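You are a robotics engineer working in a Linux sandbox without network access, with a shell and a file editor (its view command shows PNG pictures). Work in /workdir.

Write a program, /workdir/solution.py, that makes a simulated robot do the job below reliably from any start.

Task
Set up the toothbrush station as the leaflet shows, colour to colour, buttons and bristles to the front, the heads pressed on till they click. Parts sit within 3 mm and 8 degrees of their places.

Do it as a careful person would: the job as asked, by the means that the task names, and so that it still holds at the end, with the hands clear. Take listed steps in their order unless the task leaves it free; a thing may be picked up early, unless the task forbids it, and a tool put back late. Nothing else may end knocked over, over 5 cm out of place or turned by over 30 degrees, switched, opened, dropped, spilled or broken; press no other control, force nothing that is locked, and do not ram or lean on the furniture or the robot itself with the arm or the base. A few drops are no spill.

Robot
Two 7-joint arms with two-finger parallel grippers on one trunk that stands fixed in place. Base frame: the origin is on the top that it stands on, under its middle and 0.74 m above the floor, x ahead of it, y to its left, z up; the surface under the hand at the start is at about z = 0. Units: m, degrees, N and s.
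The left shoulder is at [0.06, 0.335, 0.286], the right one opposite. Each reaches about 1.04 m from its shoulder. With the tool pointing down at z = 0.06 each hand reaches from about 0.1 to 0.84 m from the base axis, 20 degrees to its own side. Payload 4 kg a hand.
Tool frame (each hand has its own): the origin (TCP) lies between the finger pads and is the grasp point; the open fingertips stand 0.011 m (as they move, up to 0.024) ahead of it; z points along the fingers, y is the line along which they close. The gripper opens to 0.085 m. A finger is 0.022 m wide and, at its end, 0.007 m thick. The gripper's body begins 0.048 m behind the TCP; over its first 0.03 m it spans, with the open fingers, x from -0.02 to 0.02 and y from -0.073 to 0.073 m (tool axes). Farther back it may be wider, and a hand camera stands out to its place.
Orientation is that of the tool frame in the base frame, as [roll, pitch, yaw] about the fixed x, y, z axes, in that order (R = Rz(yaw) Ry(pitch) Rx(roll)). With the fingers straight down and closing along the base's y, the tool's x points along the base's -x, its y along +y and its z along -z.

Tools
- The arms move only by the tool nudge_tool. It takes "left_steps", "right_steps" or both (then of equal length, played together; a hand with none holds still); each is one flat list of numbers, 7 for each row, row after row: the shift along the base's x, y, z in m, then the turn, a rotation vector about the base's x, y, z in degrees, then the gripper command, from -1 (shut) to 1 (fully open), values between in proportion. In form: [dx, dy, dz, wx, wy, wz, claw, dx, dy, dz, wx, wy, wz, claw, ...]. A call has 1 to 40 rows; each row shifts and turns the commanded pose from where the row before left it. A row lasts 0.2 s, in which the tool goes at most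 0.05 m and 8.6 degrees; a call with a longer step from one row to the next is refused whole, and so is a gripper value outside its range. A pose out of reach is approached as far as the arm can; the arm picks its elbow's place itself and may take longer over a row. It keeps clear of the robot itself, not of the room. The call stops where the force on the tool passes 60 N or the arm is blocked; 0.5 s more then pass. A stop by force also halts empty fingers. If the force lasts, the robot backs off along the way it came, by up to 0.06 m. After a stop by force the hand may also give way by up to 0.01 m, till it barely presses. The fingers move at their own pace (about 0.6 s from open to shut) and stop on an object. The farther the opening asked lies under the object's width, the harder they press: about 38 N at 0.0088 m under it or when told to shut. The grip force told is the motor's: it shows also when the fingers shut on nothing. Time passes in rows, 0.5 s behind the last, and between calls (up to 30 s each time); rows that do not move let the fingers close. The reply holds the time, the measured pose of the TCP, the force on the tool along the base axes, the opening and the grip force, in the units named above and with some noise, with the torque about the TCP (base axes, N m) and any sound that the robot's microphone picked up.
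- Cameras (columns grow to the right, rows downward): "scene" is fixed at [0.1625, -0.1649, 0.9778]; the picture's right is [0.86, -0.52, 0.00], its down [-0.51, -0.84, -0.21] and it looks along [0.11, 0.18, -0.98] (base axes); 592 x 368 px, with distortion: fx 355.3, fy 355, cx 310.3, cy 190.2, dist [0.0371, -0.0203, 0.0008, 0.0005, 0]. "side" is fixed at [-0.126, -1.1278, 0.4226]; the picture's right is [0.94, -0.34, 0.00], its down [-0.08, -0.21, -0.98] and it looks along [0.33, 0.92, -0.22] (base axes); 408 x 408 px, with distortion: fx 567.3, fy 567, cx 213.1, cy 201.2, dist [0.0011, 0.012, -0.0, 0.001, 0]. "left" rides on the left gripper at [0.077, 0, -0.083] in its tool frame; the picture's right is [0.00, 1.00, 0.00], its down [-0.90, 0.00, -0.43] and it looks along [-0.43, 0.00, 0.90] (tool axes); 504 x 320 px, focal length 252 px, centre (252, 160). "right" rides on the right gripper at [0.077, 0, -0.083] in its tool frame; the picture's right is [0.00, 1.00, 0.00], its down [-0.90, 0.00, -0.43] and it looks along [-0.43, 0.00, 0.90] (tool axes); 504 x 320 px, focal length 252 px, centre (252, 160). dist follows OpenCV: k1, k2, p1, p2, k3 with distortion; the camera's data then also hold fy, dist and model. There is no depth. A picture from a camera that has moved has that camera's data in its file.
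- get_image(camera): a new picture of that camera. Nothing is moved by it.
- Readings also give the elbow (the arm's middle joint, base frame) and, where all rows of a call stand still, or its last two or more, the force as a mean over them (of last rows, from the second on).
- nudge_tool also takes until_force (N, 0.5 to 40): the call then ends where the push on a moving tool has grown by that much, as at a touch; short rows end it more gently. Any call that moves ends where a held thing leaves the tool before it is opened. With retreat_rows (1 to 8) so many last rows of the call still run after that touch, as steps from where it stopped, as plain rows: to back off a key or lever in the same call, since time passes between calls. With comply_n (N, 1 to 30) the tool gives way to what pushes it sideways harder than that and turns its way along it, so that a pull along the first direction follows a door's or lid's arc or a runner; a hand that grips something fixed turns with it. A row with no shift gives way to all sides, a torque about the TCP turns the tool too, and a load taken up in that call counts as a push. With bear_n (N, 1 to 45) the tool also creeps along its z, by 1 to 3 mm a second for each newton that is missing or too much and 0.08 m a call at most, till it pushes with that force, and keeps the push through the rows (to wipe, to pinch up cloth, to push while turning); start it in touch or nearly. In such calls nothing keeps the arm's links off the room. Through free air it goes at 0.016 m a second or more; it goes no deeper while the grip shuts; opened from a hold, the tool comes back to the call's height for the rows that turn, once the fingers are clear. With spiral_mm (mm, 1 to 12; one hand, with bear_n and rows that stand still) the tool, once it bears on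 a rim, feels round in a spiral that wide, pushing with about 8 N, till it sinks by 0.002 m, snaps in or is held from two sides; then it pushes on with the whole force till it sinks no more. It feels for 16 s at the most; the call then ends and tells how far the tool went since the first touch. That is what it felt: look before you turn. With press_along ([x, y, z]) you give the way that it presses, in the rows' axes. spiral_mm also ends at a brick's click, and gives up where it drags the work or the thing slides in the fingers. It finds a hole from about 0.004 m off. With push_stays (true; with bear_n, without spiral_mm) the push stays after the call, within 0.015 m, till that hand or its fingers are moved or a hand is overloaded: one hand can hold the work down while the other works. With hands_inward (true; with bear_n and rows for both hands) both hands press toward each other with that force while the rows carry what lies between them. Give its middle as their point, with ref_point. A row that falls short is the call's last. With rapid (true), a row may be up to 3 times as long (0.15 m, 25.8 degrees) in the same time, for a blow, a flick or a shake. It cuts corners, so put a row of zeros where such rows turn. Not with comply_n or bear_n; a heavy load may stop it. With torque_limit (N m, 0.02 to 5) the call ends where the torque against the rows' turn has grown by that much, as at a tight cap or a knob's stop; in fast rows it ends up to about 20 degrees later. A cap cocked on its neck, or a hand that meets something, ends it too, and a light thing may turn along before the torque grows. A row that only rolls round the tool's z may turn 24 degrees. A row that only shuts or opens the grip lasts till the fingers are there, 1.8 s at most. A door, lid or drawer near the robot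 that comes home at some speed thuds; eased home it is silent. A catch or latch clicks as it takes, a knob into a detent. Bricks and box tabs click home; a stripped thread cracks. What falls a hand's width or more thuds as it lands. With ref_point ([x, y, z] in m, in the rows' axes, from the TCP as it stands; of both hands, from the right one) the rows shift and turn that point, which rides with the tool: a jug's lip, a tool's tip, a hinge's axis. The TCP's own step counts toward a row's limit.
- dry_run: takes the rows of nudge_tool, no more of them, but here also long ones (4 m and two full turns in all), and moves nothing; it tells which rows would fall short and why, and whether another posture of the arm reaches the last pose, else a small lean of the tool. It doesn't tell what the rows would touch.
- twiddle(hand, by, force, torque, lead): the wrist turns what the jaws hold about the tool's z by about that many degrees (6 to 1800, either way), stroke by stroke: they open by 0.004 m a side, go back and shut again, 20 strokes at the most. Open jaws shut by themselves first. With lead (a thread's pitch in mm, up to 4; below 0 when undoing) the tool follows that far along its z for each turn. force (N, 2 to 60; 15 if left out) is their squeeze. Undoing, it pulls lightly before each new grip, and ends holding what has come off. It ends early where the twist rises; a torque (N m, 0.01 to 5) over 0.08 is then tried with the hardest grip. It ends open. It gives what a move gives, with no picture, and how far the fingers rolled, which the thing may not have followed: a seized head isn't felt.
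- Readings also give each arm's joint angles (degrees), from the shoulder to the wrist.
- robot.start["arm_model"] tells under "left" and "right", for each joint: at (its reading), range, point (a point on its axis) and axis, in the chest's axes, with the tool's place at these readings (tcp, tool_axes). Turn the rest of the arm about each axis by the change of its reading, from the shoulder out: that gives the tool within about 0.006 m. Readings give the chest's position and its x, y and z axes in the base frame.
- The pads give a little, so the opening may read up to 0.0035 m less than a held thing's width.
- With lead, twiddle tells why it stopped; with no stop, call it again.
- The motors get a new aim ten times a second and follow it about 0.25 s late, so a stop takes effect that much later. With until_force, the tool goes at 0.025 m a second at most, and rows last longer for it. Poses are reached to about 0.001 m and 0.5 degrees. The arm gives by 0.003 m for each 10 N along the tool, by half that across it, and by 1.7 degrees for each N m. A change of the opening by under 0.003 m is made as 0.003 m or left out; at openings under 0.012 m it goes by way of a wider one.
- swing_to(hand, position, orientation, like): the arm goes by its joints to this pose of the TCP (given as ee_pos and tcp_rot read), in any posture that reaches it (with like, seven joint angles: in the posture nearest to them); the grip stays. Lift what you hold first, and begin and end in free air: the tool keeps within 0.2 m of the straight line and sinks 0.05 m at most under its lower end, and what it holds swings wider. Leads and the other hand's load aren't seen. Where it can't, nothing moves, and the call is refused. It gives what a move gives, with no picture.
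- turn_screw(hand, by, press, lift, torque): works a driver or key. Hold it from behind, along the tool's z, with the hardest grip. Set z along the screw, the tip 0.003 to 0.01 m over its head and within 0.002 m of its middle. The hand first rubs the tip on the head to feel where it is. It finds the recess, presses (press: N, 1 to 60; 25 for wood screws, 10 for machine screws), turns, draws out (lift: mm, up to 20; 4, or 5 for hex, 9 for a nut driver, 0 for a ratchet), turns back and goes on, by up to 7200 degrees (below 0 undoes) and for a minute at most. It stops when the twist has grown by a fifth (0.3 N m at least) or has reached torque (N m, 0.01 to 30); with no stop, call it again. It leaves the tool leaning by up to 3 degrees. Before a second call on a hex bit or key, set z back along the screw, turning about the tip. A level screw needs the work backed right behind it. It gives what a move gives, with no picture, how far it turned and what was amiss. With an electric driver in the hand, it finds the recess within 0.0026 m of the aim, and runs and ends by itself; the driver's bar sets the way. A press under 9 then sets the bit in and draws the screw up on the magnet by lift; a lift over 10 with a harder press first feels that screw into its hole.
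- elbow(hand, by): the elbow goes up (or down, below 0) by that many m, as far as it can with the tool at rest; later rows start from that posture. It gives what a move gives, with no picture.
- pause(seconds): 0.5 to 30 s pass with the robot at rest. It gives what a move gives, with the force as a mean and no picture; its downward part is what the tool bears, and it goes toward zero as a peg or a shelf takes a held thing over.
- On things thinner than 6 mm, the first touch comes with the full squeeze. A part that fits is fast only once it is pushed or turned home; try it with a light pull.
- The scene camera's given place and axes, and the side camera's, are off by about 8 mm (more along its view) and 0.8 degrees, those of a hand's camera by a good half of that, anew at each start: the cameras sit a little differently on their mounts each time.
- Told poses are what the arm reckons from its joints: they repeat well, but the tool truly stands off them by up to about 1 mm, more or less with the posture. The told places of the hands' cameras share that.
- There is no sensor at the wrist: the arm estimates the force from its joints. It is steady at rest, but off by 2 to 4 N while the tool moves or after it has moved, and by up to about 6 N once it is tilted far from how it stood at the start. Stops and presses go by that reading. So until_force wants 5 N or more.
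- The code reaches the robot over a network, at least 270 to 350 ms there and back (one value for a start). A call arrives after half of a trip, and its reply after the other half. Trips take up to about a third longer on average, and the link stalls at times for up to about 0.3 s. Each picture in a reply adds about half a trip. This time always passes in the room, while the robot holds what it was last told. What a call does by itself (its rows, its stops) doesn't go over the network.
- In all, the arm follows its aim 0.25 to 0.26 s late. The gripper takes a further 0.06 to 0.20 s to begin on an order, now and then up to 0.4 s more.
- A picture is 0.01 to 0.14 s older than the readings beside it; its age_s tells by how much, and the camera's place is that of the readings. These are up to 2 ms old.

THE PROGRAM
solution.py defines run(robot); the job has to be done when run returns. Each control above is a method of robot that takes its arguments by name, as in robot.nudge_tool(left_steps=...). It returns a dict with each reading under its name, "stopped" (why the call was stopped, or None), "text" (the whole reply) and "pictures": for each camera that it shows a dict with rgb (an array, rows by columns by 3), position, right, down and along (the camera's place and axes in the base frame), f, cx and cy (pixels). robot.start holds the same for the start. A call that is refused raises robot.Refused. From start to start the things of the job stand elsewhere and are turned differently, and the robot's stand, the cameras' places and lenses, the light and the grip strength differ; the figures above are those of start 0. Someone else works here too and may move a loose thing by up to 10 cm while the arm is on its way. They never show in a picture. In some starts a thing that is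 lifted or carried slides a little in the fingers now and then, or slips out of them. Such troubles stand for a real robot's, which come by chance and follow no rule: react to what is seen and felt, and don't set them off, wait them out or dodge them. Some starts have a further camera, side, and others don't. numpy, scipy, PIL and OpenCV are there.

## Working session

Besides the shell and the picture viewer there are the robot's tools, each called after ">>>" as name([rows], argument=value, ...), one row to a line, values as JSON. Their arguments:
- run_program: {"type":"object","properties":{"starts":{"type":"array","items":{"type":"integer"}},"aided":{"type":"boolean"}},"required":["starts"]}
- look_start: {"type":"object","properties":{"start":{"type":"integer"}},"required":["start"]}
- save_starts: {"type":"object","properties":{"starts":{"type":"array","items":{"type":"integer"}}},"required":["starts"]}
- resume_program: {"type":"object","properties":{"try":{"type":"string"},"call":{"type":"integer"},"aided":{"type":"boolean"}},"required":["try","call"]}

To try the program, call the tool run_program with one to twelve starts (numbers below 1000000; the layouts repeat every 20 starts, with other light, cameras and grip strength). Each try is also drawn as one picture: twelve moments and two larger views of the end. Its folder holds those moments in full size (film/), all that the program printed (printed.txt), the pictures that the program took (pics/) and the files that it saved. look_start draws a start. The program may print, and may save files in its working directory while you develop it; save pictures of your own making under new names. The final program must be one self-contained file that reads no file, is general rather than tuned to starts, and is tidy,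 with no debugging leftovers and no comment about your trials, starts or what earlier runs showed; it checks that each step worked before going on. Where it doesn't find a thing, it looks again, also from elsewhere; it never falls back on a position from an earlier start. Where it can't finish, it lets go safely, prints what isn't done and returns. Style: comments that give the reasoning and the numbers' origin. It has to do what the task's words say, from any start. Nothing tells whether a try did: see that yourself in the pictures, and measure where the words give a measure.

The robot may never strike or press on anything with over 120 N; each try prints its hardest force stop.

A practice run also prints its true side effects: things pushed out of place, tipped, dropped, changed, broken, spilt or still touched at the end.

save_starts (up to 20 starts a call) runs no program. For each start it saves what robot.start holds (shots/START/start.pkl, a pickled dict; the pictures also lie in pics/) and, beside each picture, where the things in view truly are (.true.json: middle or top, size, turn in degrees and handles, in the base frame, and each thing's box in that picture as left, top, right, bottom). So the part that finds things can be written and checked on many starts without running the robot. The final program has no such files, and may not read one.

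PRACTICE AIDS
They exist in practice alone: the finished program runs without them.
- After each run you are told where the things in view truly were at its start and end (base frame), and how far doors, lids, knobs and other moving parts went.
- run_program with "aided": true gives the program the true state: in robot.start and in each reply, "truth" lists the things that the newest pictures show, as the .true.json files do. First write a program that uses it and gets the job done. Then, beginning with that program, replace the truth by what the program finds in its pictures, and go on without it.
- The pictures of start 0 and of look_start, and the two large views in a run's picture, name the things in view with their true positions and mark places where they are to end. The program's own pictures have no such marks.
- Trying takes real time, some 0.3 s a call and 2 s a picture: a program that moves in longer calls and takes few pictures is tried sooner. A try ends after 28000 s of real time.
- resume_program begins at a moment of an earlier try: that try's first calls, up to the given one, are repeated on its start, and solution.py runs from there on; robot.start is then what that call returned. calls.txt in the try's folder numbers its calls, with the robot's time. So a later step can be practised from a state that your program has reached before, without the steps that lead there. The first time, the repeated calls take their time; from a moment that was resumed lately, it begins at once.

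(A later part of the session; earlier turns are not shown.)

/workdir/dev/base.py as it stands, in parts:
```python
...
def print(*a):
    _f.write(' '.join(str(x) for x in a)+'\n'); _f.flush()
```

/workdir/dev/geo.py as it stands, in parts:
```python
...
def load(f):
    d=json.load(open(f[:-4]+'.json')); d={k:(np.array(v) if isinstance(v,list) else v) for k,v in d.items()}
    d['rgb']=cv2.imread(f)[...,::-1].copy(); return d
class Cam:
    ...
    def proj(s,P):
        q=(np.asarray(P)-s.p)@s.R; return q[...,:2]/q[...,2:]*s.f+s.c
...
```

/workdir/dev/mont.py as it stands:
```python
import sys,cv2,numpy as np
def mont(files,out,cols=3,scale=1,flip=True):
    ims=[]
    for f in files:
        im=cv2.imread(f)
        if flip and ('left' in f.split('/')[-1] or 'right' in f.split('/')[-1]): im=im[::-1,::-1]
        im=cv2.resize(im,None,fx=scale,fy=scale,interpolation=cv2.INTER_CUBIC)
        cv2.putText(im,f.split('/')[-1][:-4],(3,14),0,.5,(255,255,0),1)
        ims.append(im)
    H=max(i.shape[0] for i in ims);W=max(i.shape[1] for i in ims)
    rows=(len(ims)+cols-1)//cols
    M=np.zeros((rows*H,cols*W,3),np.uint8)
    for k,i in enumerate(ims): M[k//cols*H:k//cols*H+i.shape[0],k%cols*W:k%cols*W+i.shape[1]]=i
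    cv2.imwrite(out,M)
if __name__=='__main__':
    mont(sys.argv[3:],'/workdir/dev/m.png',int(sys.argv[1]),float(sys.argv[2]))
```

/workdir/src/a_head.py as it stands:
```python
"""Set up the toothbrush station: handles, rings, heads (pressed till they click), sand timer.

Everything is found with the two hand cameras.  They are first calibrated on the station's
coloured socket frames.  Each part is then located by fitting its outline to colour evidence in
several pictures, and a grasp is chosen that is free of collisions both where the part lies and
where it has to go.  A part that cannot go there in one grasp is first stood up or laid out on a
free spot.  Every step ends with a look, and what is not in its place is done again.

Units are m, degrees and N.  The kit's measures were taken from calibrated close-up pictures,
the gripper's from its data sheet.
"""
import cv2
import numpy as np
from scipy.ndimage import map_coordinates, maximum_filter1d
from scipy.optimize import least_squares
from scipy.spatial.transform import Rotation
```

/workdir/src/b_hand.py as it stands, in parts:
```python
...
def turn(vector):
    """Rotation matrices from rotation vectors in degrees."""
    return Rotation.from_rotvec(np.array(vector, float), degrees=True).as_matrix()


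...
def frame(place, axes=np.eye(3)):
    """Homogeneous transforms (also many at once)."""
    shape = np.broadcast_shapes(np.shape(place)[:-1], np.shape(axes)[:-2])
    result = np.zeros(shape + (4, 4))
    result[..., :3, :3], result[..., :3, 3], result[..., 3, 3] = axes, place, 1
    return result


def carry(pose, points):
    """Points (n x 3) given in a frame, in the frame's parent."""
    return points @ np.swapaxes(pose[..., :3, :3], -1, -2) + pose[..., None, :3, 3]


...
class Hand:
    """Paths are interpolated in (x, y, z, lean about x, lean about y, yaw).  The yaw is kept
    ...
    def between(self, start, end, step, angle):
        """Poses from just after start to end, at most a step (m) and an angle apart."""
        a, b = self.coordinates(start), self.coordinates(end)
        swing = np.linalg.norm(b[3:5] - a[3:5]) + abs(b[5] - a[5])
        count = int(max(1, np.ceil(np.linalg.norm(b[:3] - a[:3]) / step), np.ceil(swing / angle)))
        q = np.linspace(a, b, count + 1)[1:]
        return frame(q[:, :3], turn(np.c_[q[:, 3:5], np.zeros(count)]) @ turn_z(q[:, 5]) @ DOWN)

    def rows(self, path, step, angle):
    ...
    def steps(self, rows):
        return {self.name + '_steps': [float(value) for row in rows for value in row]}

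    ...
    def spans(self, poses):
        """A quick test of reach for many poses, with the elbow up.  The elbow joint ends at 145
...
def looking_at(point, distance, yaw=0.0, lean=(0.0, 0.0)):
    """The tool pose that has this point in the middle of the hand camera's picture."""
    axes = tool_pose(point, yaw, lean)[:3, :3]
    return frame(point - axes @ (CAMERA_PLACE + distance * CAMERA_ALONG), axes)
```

View /workdir/dev/m.png

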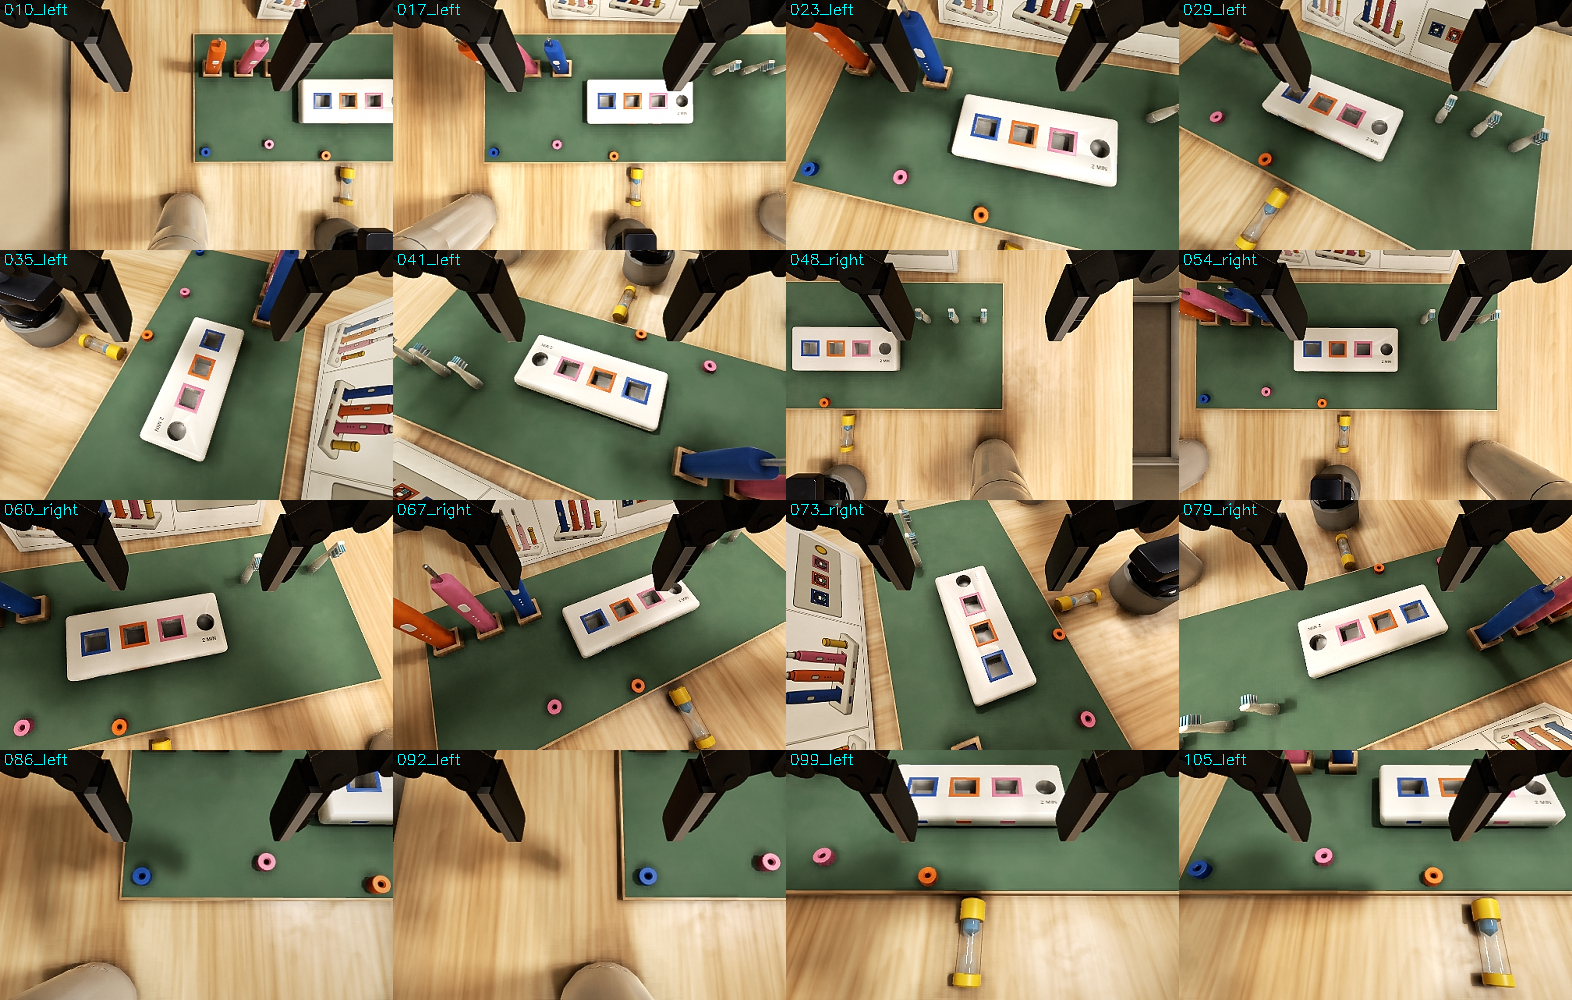

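```bash
cd /workdir; sed -n 76,92p runs/011_start3/calls.txt | cut -c1-260; cat runs/011_*/log.txt | awk '{for(i=1;i<=NF;i++) if($i=="True"||$i=="False"){ if($(i+1)>0.002) print; break}}' | cut -c1-150; python3 - <<'E'
import pickle,numpy as np
d=pickle.load(open('/workdir/runs/011_start3/data.pkl','rb'))
for v in d['views'][12:14]: print(v['pose'].round(3))
s=pickle.load(open('/workdir/shots/3/start.pkl','rb'))
for h in('left','right'):
    m=s['arm_model'][h]; print(h,{k:(v if k!='joints' else 0) for k,v in m.items()})
    for j in m['joints']: print(j)
E
```

```text
76 108.7 s pause
77 110.0 s nudge_tool
78 110.3 s dry_run
79 113.9 s nudge_tool
80 114.9 s nudge_tool
81 115.2 s get_image
82 116.6 s pause
83 116.9 s dry_run
84 118.7 s nudge_tool
85 119.7 s nudge_tool
86 120.0 s get_image
87 121.4 s pause
88 124.8 s nudge_tool
89 125.0 s dry_run
90 127.2 s nudge_tool
91 128.2 s nudge_tool
92 128.5 s get_image
blue brush ring left True 0.0032 None [0.09   0.19   0.6821] [80.8, 19.3, 48.1, 138.1, -31.1, 46.4, 172.6]
blue brush ring left True 0.0026 None [0.2381 0.303  0.6658] [10.2, 25.4, -0.1, 132.8, -6.4, 51.4, 175.0]
orange brush ring left True 0.0032 None [0.298 0.419 0.621] [155.9, -37.8, 124.8, 130.9, 18.7, 54.6, 133.4]
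orange brush ring left True 0.003 None [0.2379 0.4908 0.632 ] [134.1, -35.3, 127.1, 133.8, 27.3, 58.8, 149.5]
pink brush handle left True 0.0031 None [0.1391 0.4121 0.6911] [127.4, -16.5, 99.7, 117.1, 18.7, 61.5, 143.6]
pink brush handle left True 0.0029 None [0.102  0.4949 0.671 ] [100.4, -24.6, 86.9, 118.8, 27.3, 65.2, 154.2]
pink brush ring left True 0.0028 None [0.258  0.5201 0.6051] [133.1, -41.5, 117.2, 135.1, 31.4, 60.3, 136.9]
pink brush ring left True 0.0027 None [0.1799 0.5812 0.6019] [112.4, -42.1, 119.3, 131.0, 41.0, 68.5, 154.4]
sand timer right True 0.0026 None [ 0.1949 -0.5589  0.612 ] [117.8, -40.1, 101.8, 134.2, 40.4, 61.2, 134.3]
sand timer right True 0.0022 None [ 0.275  -0.471   0.6191] [143.7, -38.5, 105.9, 132.0, 34.4, 55.4, 117.4]
sonic brush head right True 0.0024 None [ 0.2509 -0.438   0.6449] [147.0, -32.2, 104.8, 124.9, 39.9, 53.6, 114.0]
sonic brush head right True 0.0024 None [ 0.305  -0.3458  0.6282] [173.0, -36.4, 113.5, 113.8, 40.4, 57.4, 100.8]
cal left True 0.0026 None [0.251  0.2021 0.6382] [35.3, 33.5, -27.4, 82.6, 15.7, 67.8, 5.1]
sand timer right True 0.0023 None [ 0.068  -0.317   0.7061] [87.8, 1.1, 51.7, 139.8, -1.1, 39.4, 144.6]
sand timer right True 0.0023 None [ 0.059  -0.2151  0.6911] [94.2, 15.2, 46.2, 126.2, -15.5, 44.1, 142.2]
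sonic brush head right True 0.0027 None [ 0.2309 -0.511   0.6251] [130.2, -37.1, 103.9, 120.9, 44.0, 57.7, 129.8]
sonic brush head right True 0.0023 None [ 0.2901 -0.428   0.625 ] [153.7, -37.1, 110.0, 115.8, 42.3, 57.9, 114.9]
blue brush ring left True 0.0818 None [0.228  0.534  0.6131] [126.6, -39.7, 109.6, 129.9, 39.4, 59.1, 136.5]
sand timer right True 0.0027 None [ 0.1    -0.2279  0.692 ] [72.8, 14.4, 52.9, 134.4, -20.8, 53.5, 175.4]
sand timer right True 0.0026 None [ 0.0419 -0.2281  0.6939] [103.9, 13.6, 48.7, 131.2, -16.1, 40.8, 136.3]
sonic brush head right True 0.0026 None [ 0.2602 -0.56    0.5762] [128.7, -47.3, 93.4, 120.6, 52.2, 67.4, 119.9]
sonic brush head right True 0.0027 None [ 0.326 -0.463  0.584] [151.0, -45.7, 99.4, 115.6, 50.4, 65.9, 106.2]
blue brush ring left True 0.0024 None [0.1241 0.235  0.691 ] [59.2, 15.3, 35.9, 141.0, -22.0, 42.7, 175.1]
blue brush ring left True 0.0023 None [0.248  0.3571 0.661 ] [-6.6, 26.9, -8.3, 130.4, 3.7, 53.1, 175.1]
orange brush ring left True 0.0027 None [0.0418 0.2031 0.6871] [-89.8, -17.2, -149.0, 130.1, -14.8, 35.9, 131.8]
orange brush ring left True 0.0031 None [0.107  0.2201 0.69  ] [-121.5, -15.9, -145.9, 135.9, -20.8, 46.6, 172.1]
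pink brush handle left True 0.0029 None [0.2729 0.328  0.649 ] [2.9, 31.2, -62.1, 97.3, 29.2, 69.4, 107.8]
pink brush handle left True 0.0029 None [0.204 0.404 0.674] [-23.9, 23.4, -70.4, 109.3, 24.4, 64.5, 124.0]
pink brush ring right True 0.0033 None [ 0.048  -0.201   0.6859] [98.4, 17.3, 44.0, 132.9, -20.2, 36.1, 140.7]
pink brush ring right True 0.0034 None [ 0.033  -0.123   0.6511] [99.4, 29.1, 39.7, 113.7, -25.4, 45.9, 134.7]
sand timer right True 0.1416 None [ 0.144  -0.5588  0.6289] [107.6, -36.3, 76.0, 125.8, 15.5, 89.3, 134.1]
sand timer right True 0.1412 None [ 0.2029 -0.464   0.6581] [133.6, -28.6, 87.0, 122.3, 5.6, 79.2, 126.0]
sonic brush head right True 0.1414 None [ 0.116  -0.613   0.5921] [99.3, -44.1, 65.3, 110.9, 39.3, 90.7, 138.7]
sonic brush head right True 0.1413 None [ 0.164  -0.534   0.6388] [114.6, -33.8, 70.1, 111.6, 32.0, 82.4, 127.2]
blue brush ring left True 0.3106 None [0.117  0.5861 0.615 ] [100.6, -39.3, 59.2, 105.3, 34.3, 96.4, 135.1]
blue brush ring left True 0.3105 None [0.117  0.5861 0.615 ] [100.6, -39.3, 59.3, 107.7, 34.1, 95.9, 134.7]
sand timer right False 0.0022 None [ 0.0901 -0.327   0.706 ] [16.8, 3.9, 10.0, 139.4, -2.2, 51.6, 174.9]
sand timer right True 0.0021 None [ 0.1211 -0.2981  0.7009] [31.9, 9.4, -2.7, 132.5, -9.6, 51.0, 152.2]
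sonic brush head right True 0.0027 None [ 0.0999 -0.281   0.7021] [57.0, 8.0, 44.0, 134.4, -7.8, 40.1, 172.6]
sonic brush head right True 0.0028 None [ 0.1031 -0.2191  0.6892] [72.2, 15.9, 40.3, 125.1, -14.1, 43.8, 157.3]
blue brush ring left True 0.0025 None [0.303 0.471 0.599] [147.0, -42.6, 116.5, 135.3, 26.6, 55.4, 126.2]
blue brush ring left True 0.0022 None [0.2229 0.5522 0.6039] [123.3, -41.6, 117.3, 136.2, 35.8, 62.9, 142.7]
orange brush ring right True 0.0021 None [ 0.0601 -0.161   0.671 ] [92.0, 23.2, 34.8, 121.8, -20.5, 40.5, 136.2]
pink brush handle left True 0.0026 None [0.1732 0.4021 0.685 ] [141.9, -19.4, 104.1, 114.5, 21.1, 62.5, 132.9]
pink brush handle left True 0.0024 None [0.1161 0.4511 0.6852] [109.7, -19.3, 91.8, 118.9, 21.9, 62.4, 151.6]
pink brush ring left True 0.0025 None [0.0721 0.1849 0.681 ] [87.7, 20.0, 18.0, 126.6, -11.1, 35.0, 118.4]
pink brush ring left True 0.0023 None [0.1341 0.2279 0.6869] [56.7, 17.1, 16.9, 135.4, -22.1, 42.3, 158.4]
sand timer right True 0.0024 None [ 0.0678 -0.182   0.6799] [89.0, 20.5, 10.0, 122.5, -5.9, 37.3, 104.9]
blue brush ring left True 0.0022 None [0.1039 0.195  0.6818] [75.1, 19.1, 50.1, 132.5, -24.5, 37.6, 173.3]
blue brush ring left True 0.0025 None [0.129  0.304  0.6999] [25.0, 9.8, 16.3, 139.4, -5.6, 31.3, 175.8]
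pink brush ring left True 0.0022 None [0.08   0.2301 0.6951] [-110.4, -13.1, -131.2, 139.3, -18.3, 33.4, 174.1]
sand timer right True 0.0026 None [ 0.3021 -0.4661  0.602 ] [147.7, -42.0, 117.6, 130.3, 24.8, 59.0, 129.7]
sand timer right False 0.0054 None [ 0.2521 -0.333   0.6599] [175.3, -28.0, 98.2, 143.1, 42.7, 41.3, 69.1]
sonic brush head right True 0.0051 None [ 0.3031 -0.603   0.494 ] [130.0, -61.1, 81.5, 119.4, 59.7, 83.2, 110.5]
sonic brush head right True 0.0051 None [ 0.3719 -0.497   0.5139] [150.0, -58.0, 87.5, 114.7, 58.5, 79.3, 97.7]
sand timer right True 0.0023 None [ 0.0541 -0.233   0.6951] [97.1, 13.1, 21.6, 135.7, -9.0, 32.3, 111.8]
sand timer right True 0.0022 None [ 0.0439 -0.1499  0.666 ] [96.9, 25.2, 19.4, 115.3, -12.2, 41.4, 110.1]
sonic brush head right True 0.0022 None [ 0.177  -0.4689  0.666 ] [126.0, -26.3, 106.2, 129.0, 34.6, 48.7, 137.6]
sonic brush head right True 0.0021 None [ 0.237 -0.398  0.661] [154.6, -27.6, 113.9, 123.5, 33.8, 49.8, 118.7]
[[-1.    -0.016  0.012  0.34 ]
 [-0.016  1.     0.016  0.369]
 [-0.012  0.016 -1.     0.343]
 [ 0.     0.     0.     1.   ]]
[[-1.    -0.001 -0.009  0.33 ]
 [-0.002  0.999  0.035  0.37 ]
 [ 0.009  0.035 -0.999  0.332]
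 [ 0.     0.     0.     1.   ]]
left {'at': [124.41, -33.15, 73.54, 98.14, 31.64, 91.97, 127.38], 'range': [[-175.0, 175.0], [-126.0, 126.0], [-175.0, 175.0], [2.0, 145.0], [-175.0, 175.0], [-117.0, 117.0], [-175.0, 175.0]], 'point': [[0.06, 0.33, -0.1283], [0.0644, 0.327, 0.0], [0.1347, 0.4183, 0.1762], [0.1953, 0.51, 0.3557], [0.3174, 0.3413, 0.3663], [0.3816, 0.2571, 0.37], [0.3815, 0.2568, 0.2025]], 'axis': [[0.0, 0.0, -1.0], [0.8251, -0.5651, 0.0], [0.309, 0.4512, 0.8372], [0.6875, 0.5023, -0.5244], [0.6068, -0.7941, 0.0349], [0.7946, 0.6072, -0.0003], [0.0002, -0.0006, -1.0]], 'slides': [False, False, False, False, False, False, False], 'tcp': [0.3815, 0.2568, 0.0605], 'tool_axes': [[-1.0, -0.0002, -0.0002], [-0.0002, 1.0, -0.0006], [0.0002, -0.0006, -1.0]]}Traceback (most recent call last):
  File "<stdin>", line 7, in <module>
KeyError: 'joints'
```

```bash
cd /workdir; cat > dev/p2.py <<'E'
def run(robot):
    h=Hand(robot,'left'); c=np.array([.098,.399,.005])
    for lean in (0,15,30,45):
        p=looking_at(c+[0,-.06,0],.21,0,(0,lean))
        if h.spans(p): break
    hi=p.copy(); hi[2,3]=.3
    print(lean,p[:3,3].round(3))
    r=robot.nudge_tool(**h.steps(h.rows([hi,p],.04,8)))
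    print([l for l in r['text'].split('\n') if not l.startswith(('right_','chest'))])
E
cat src/a_head.py src/b_hand.py dev/p2.py > solution.py; python3 dev/mont.py 4 0.7 $(for s in 3 7 8 10 12 19 26 31; do ls runs/011_start$s/pics/*.png | sed -n 5p; done)
```

```text
(no output)
```

>>> resume_program(try="011_start3", call=78)

```text
start 3: the program ran to its end; ended at 112 s after 1 calls; force stops 0; side effects: none; picture: runs/012_start3/film.png
truly, at the start (base frame, m): blue brush handle middle [0.32, 0.19, 0.084], turned -90.0 degrees; blue brush ring middle [0.098, 0.399, 0.005], turned -4.0 degrees; orange brush handle middle [0.32, 0.32, 0.084], turned -90.0 degrees; orange brush ring middle [0.175, 0.118, 0.014], turned 105.0 degrees; pink brush handle middle [0.32, 0.255, 0.084], turned -90.0 degrees; pink brush ring middle [0.167, 0.289, 0.014], turned 171.0 degrees; sand timer middle [0.181, -0.245, 0.047], turned -173.0 degrees; sonic brush head middle [0.312, -0.135, 0.044], turned -90.0 degrees; sonic brush head middle [0.312, -0.195, 0.044], turned -90.0 degrees; sonic brush head middle [0.312, -0.255, 0.044], turned -90.0 degrees; toothbrush leaflet middle [0.534, 0.024, 0.133], turned -90.0 degrees; toothbrush station middle [0.25, 0.03, 0.021], turned -90.0 degrees; green work board middle [0.26, 0.03, 0.012], turned -90.0 degrees
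truly, at the end (base frame, m): blue brush handle middle [0.32, 0.19, 0.084], turned -90.0 degrees; blue brush ring middle [0.098, 0.399, 0.005], turned -4.0 degrees; orange brush handle middle [0.32, 0.32, 0.084], turned -90.0 degrees; orange brush ring middle [0.175, 0.118, 0.014], turned 105.0 degrees; pink brush handle middle [0.32, 0.255, 0.084], turned -90.0 degrees; pink brush ring middle [0.167, 0.289, 0.014], turned 171.0 degrees; sand timer middle [0.181, -0.245, 0.047], turned -173.0 degrees; sonic brush head middle [0.312, -0.135, 0.044], turned -90.0 degrees; sonic brush head middle [0.312, -0.195, 0.044], turned -90.0 degrees; sonic brush head middle [0.312, -0.255, 0.044], turned -90.0 degrees
45 [0.164 0.339 0.089]
['clock: 111.5', 'left_ee_pos: [0.3314, 0.3726, 0.3121]', 'left_tcp_rot: [176.1, 0.1, -179.2]', 'left_force: [0.6, -0.2, -0.4]', 'left_moment: [-0.01, 0.04, 0.06]', 'left_opening: 0.0851', 'left_finger_force: 0.1', 'left_joint angles: [101.8, -39.5, 60.8, 111.2, 36.4, 93.5, 132.0]', 'left_elbow: [0.1219, 0.586, 0.6139]', "left joints allow a turn about the tool's z of: [70.0, -350.0]", 'the left upper arm leant on something, up to 54 N', 'hardest press of base, trunk or arm so far: 60 N', 'stops so far: 4', 'stopped in row 1 (left hand): the arm was blocked (upper arm on something outside); the commanded pose is now the measured one']
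```

View /workdir/dev/m.png

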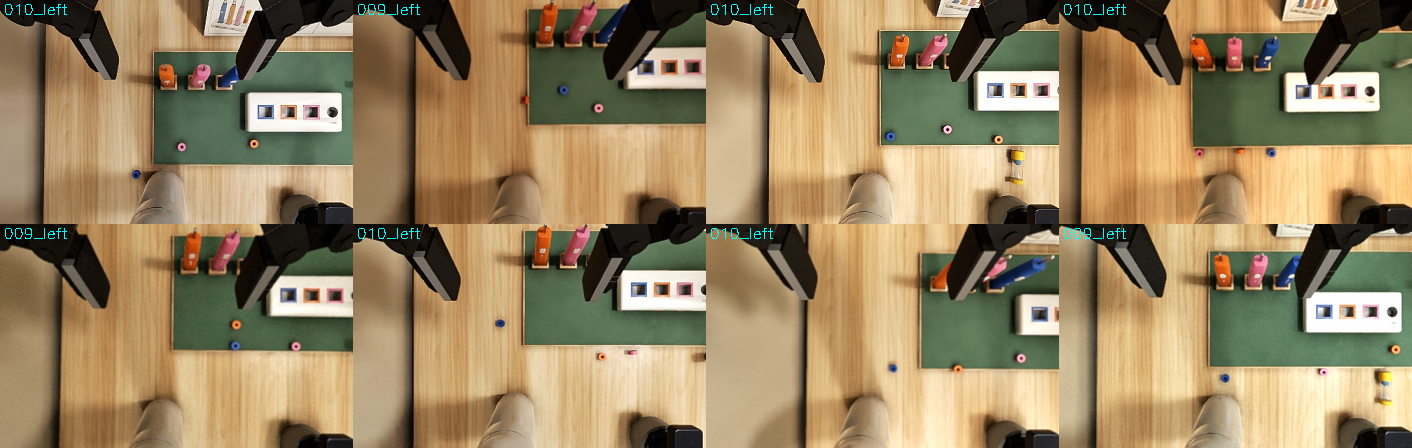

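```bash
cd /workdir; cat > dev/ik.py <<'E'
import sys,pickle,re; sys.path.insert(0,'/workdir')
exec(open('/workdir/src/a_head.py').read()+open('/workdir/src/b_hand.py').read())
np.set_printoptions(suppress=True,precision=1,linewidth=200)
st=pickle.load(open('/workdir/shots/8/start.pkl','rb'))
def fk(m,q):
    T=np.eye(4); P=[];A=[]
    for p,a,d in zip(np.array(m['point']),np.array(m['axis']),q-np.array(m['at'])):
        a=a/np.linalg.norm(a); P.append(carry(T,p[None])[0]); A.append(T[:3,:3]@a); R=turn(a*d); T=T@frame(p-R@p,R)
    T=T@frame(m['tcp'],np.array(m['tool_axes']).T); T[2,3]+=.2857; P=np.array(P)+[0,0,.2857]; A=np.array(A)
    return T,np.r_[np.cross(A,T[:3,3]-P).T,A.T],P
def track(m,q,path,W):
    for G in path:
        for _ in range(3):
            T,J,_=fk(m,q); e=np.r_[G[:3,3]-T[:3,3],Rotation.from_matrix(G[:3,:3]@T[:3,:3].T).as_rotvec()]
            q=q+np.degrees(W*(np.linalg.pinv(J*W)@e))
    return q
d=pickle.load(open('/workdir/runs/011_start8/data.pkl','rb'))['views']; L=open('/workdir/runs/011_start8/log.txt').read().strip().split('\n')
Q=[np.array(eval(l[l.rindex('['):])) for l in L]
for i in (1,2,3,4,5,7,8,9,10,11):
    n=d[i]['hand']; h=Hand(type('R',(),dict(start=st))(),n); m=st['arm_model'][n]
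    q=track(m,Q[i-1],h.between(d[i-1]['pose'],d[i]['pose'],.02,4),np.ones(7)); print(n,Q[i],q-Q[i])
E
python3 dev/ik.py
```

```text
left [ -7.2  34.6 -72.5  86.5  10.3  93.4 114.3] [ 0.  -0.2  0.4  0.  -0.2 -0.1  0.3]
left [  5.   33.2 -60.8 103.1  21.9  65.8  95.3] [-0.1  0.1 -0.1  0.   0.  -0.1 -0.1]
left [ 39.1  37.1 -48.   83.5  28.3  71.9  64.8] [-0.1  0.1 -0.3 -0.   0.2  0.1 -0.2]
left [ 39.4  29.5 -26.5  89.   13.8  64.7   1. ] [-0.3  0.2 -0.5 -0.1  0.3  0.2 -0.3]
left [ 46.1  23.2  -4.4  95.8   1.9  61.1 -71.1] [-0.2  0.1 -0.2 -0.   0.1  0.1 -0.2]
right [ -6.9  34.6 -72.1  86.3  10.1  93.5 114.5] [ 0.   0.1 -0.2 -0.1  0.1  0.1 -0.1]
right [ -2.6  30.5 -63.3 107.8  20.7  64.6  99.8] [ 0.   0.1 -0.  -0.1  0.   0.  -0. ]
right [ 33.5  33.3 -50.3  90.6  26.9  69.2  66. ] [-0.1  0.  -0.3  0.   0.1  0.  -0.1]
right [ 34.2  25.7 -28.3  95.5  13.1  62.1   3.7] [-0.4  0.1 -0.6 -0.1  0.3  0.2 -0.2]
right [ 40.7  19.7  -6.6 101.3   2.5  59.2 -68.3] [-0.3  0.  -0.3  0.   0.1 -0.  -0.1]
```

```bash
cd /workdir; cat > dev/col.py <<'E'
import sys,pickle,glob; sys.path.insert(0,'/workdir/dev')
from geo import *
import matplotlib
E
cat > dev/col.py <<'E'
import sys,pickle,glob; sys.path.insert(0,'/workdir/dev')
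from geo import *
np.set_printoptions(suppress=True,linewidth=220)
rows=[]
for f in sorted(glob.glob('/workdir/runs/011_*/data.pkl')):
    D=pickle.load(open(f,'rb')); T={t['name']:t for t in D['truth']}; row=[]
    for tag in ('blue brush ring','orange brush ring','pink brush ring','sand timer','sonic brush head','pink brush handle'):
        vs=[v for v in D['views'] if v['tag']==tag]
        ims=[]
        for v in vs[:1] if vs else []:
            c=np.array(T[tag]['centre'])
            if 'head' in tag: c=np.array(T['toothbrush station']['centre'])+[.062,-.225,.025]
            cam=Cam({k:np.array(x) if isinstance(x,list) else x for k,x in v['pic'].items()}); uv=cam.proj(c)
            r=28 if 'ring' in tag else 56
            im=cv2.getRectSubPix(v['pic']['rgb'],(2*r,2*r),tuple(uv)); ims.append(cv2.resize(im[::-1,::-1],(168,168),interpolation=cv2.INTER_CUBIC))
        row.append(ims[0] if ims else np.zeros((168,168,3),np.uint8))
    rows.append(np.vstack(row))
cv2.imwrite('/workdir/dev/m.png',np.hstack(rows)[...,::-1])
print(vs[0]['pic'].keys())
E
python3 dev/col.py
```

```text
dict_keys(['position', 'right', 'down', 'along', 'f', 'cx', 'cy', 'age_s', 'rgb'])
```

View /workdir/dev/m.png

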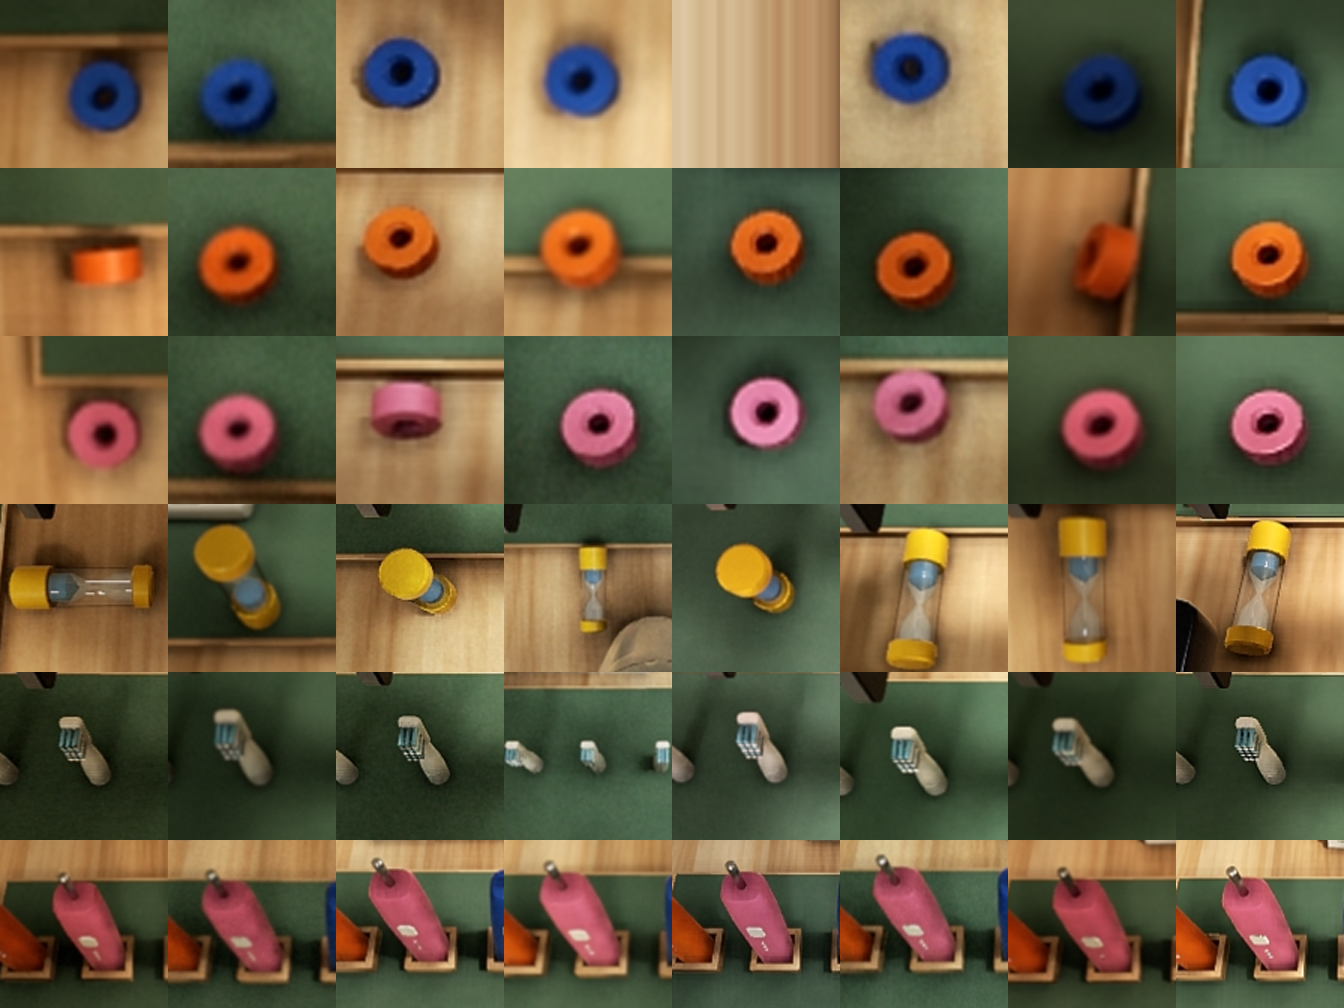

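```bash
cd /workdir; cat > dev/col2.py <<'E'
import sys,pickle,glob; sys.path.insert(0,'/workdir/dev')
from geo import *
np.set_printoptions(suppress=True,linewidth=220,precision=2)
def ch(c): c=np.log(c+12.); return np.stack([c[...,0]-c[...,1],c[...,1]-c[...,2]],-1)
for f in sorted(glob.glob('/workdir/runs/011_*/data.pkl')):
    D=pickle.load(open(f,'rb')); T={t['name']:t for t in D['truth']}; S=np.array(T['toothbrush station']['centre']); S[2]=0
    for h in('left','right'):
        out=[]
        for k,v in enumerate([v for v in D['views'] if v['hand']==h][1:3]):
            cam=Cam({k:np.array(x) if isinstance(x,list) else x for k,x in v['pic'].items()}); im=v['pic']['rgb'].astype(float)
            def samp(P):
                uv=np.round(cam.proj(P)).astype(int); ok=(uv>=0).all(1)&(uv<[504,320]).all(1); return im[uv[ok,1],uv[ok,0]]
            g=lambda x0,x1,y0,y1,z:S+np.array([[x,y,z] for x in np.linspace(x0,x1,15) for y in np.linspace(y0,y1,40)])
            w=samp(g(-.036,-.026,-.07,.09,.033)); b=samp(g(-.12,-.06,-.2,.2,.009)); t=samp(g(-.17,-.145,-.2,.2,0))
            W=np.median(ch(w),0); out.append(f'W {np.median(w,0).astype(int)} {W} B {int(np.median(b[:,1]))} {np.median(ch(b),0)-W}'+(f' T {np.median(ch(t),0)-W}' if k==0 else ''))
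        print(f[18:26],h[0],' | '.join(out))
E
python3 dev/col2.py
```

```text
start10/ l W [245 228 204] [0.07 0.11] B 91 [-0.25  0.26] T [0.14 0.28] | W [255 242 217] [0.05 0.1 ] B 98 [-0.22  0.26]
start10/ r W [189 173 147] [0.08 0.15] B 68 [-0.25  0.24] T [0.16 0.29] | W [176 160 136] [0.09 0.16] B 65 [-0.26  0.25]
start12/ l W [250 241 219] [0.04 0.09] B 89 [-0.26  0.24] T [0.14 0.24] | W [247 237 216] [0.04 0.09] B 88 [-0.26  0.23]
start12/ r W [172 160 135] [0.07 0.15] B 53 [-0.28  0.21] T [0.18 0.26] | W [168 154 129] [0.08 0.16] B 57 [-0.29  0.2 ]
start19/ l W [243 240 232] [0.02 0.03] B 106 [-0.22  0.24] T [0.1 0.2] | W [236 232 224] [0.02 0.03] B 107 [-0.23  0.23]
start19/ r W [201 194 173] [0.03 0.1 ] B 77 [-0.25  0.22] T [0.14 0.26] | W [204 196 174] [0.03 0.12] B 88 [-0.25  0.2 ]
start26/ l W [252 243 226] [0.03 0.07] B 109 [-0.25  0.23] T [0.11 0.22] | W [248 238 219] [0.04 0.08] B 115 [-0.26  0.22]
start26/ r W [193 189 176] [0.02 0.06] B 77 [-0.27  0.21] T [0.15 0.27] | W [195 190 178] [0.02 0.07] B 73 [-0.27  0.21]
start3/d l W [243 238 232] [0.02 0.02] B 112 [-0.24  0.18] T [0.1  0.17] | W [239 234 228] [0.02 0.02] B 109 [-0.24  0.18]
start3/d r W [232 216 209] [0.07 0.03] B 93 [-0.25  0.18] T [0.12 0.2 ] | W [252 233 224] [0.07 0.04] B 104 [-0.26  0.18]
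start31/ l W [252 253 246] [0.   0.03] B 116 [-0.27  0.22] T [0.1  0.21] | W [255 255 255] [0. 0.] B 131 [-0.27  0.25]
start31/ r W [240 233 218] [0.03 0.06] B 103 [-0.28  0.22] T [0.13 0.25] | W [214 207 190] [0.03 0.08] B 87 [-0.28  0.21]
start7/d l W [225 208 188] [0.07 0.1 ] B 77 [-0.23  0.25] T [0.14 0.25] | W [219 203 182] [0.07 0.1 ] B 76 [-0.23  0.25]
start7/d r W [191 176 148] [0.07 0.16] B 62 [-0.27  0.21] T [0.17 0.25] | W [196 179 149] [0.09 0.17] B 69 [-0.28  0.2 ]
start8/d l W [255 255 255] [0. 0.] B 129 [-0.21  0.27] T [0.12 0.24] | W [255 254 245] [0.   0.03] B 121 [-0.22  0.23]
start8/d r W [231 217 202] [0.06 0.07] B 94 [-0.25  0.23] T [0.13 0.27] | W [215 200 180] [0.07 0.1 ] B 87 [-0.26  0.22]
```

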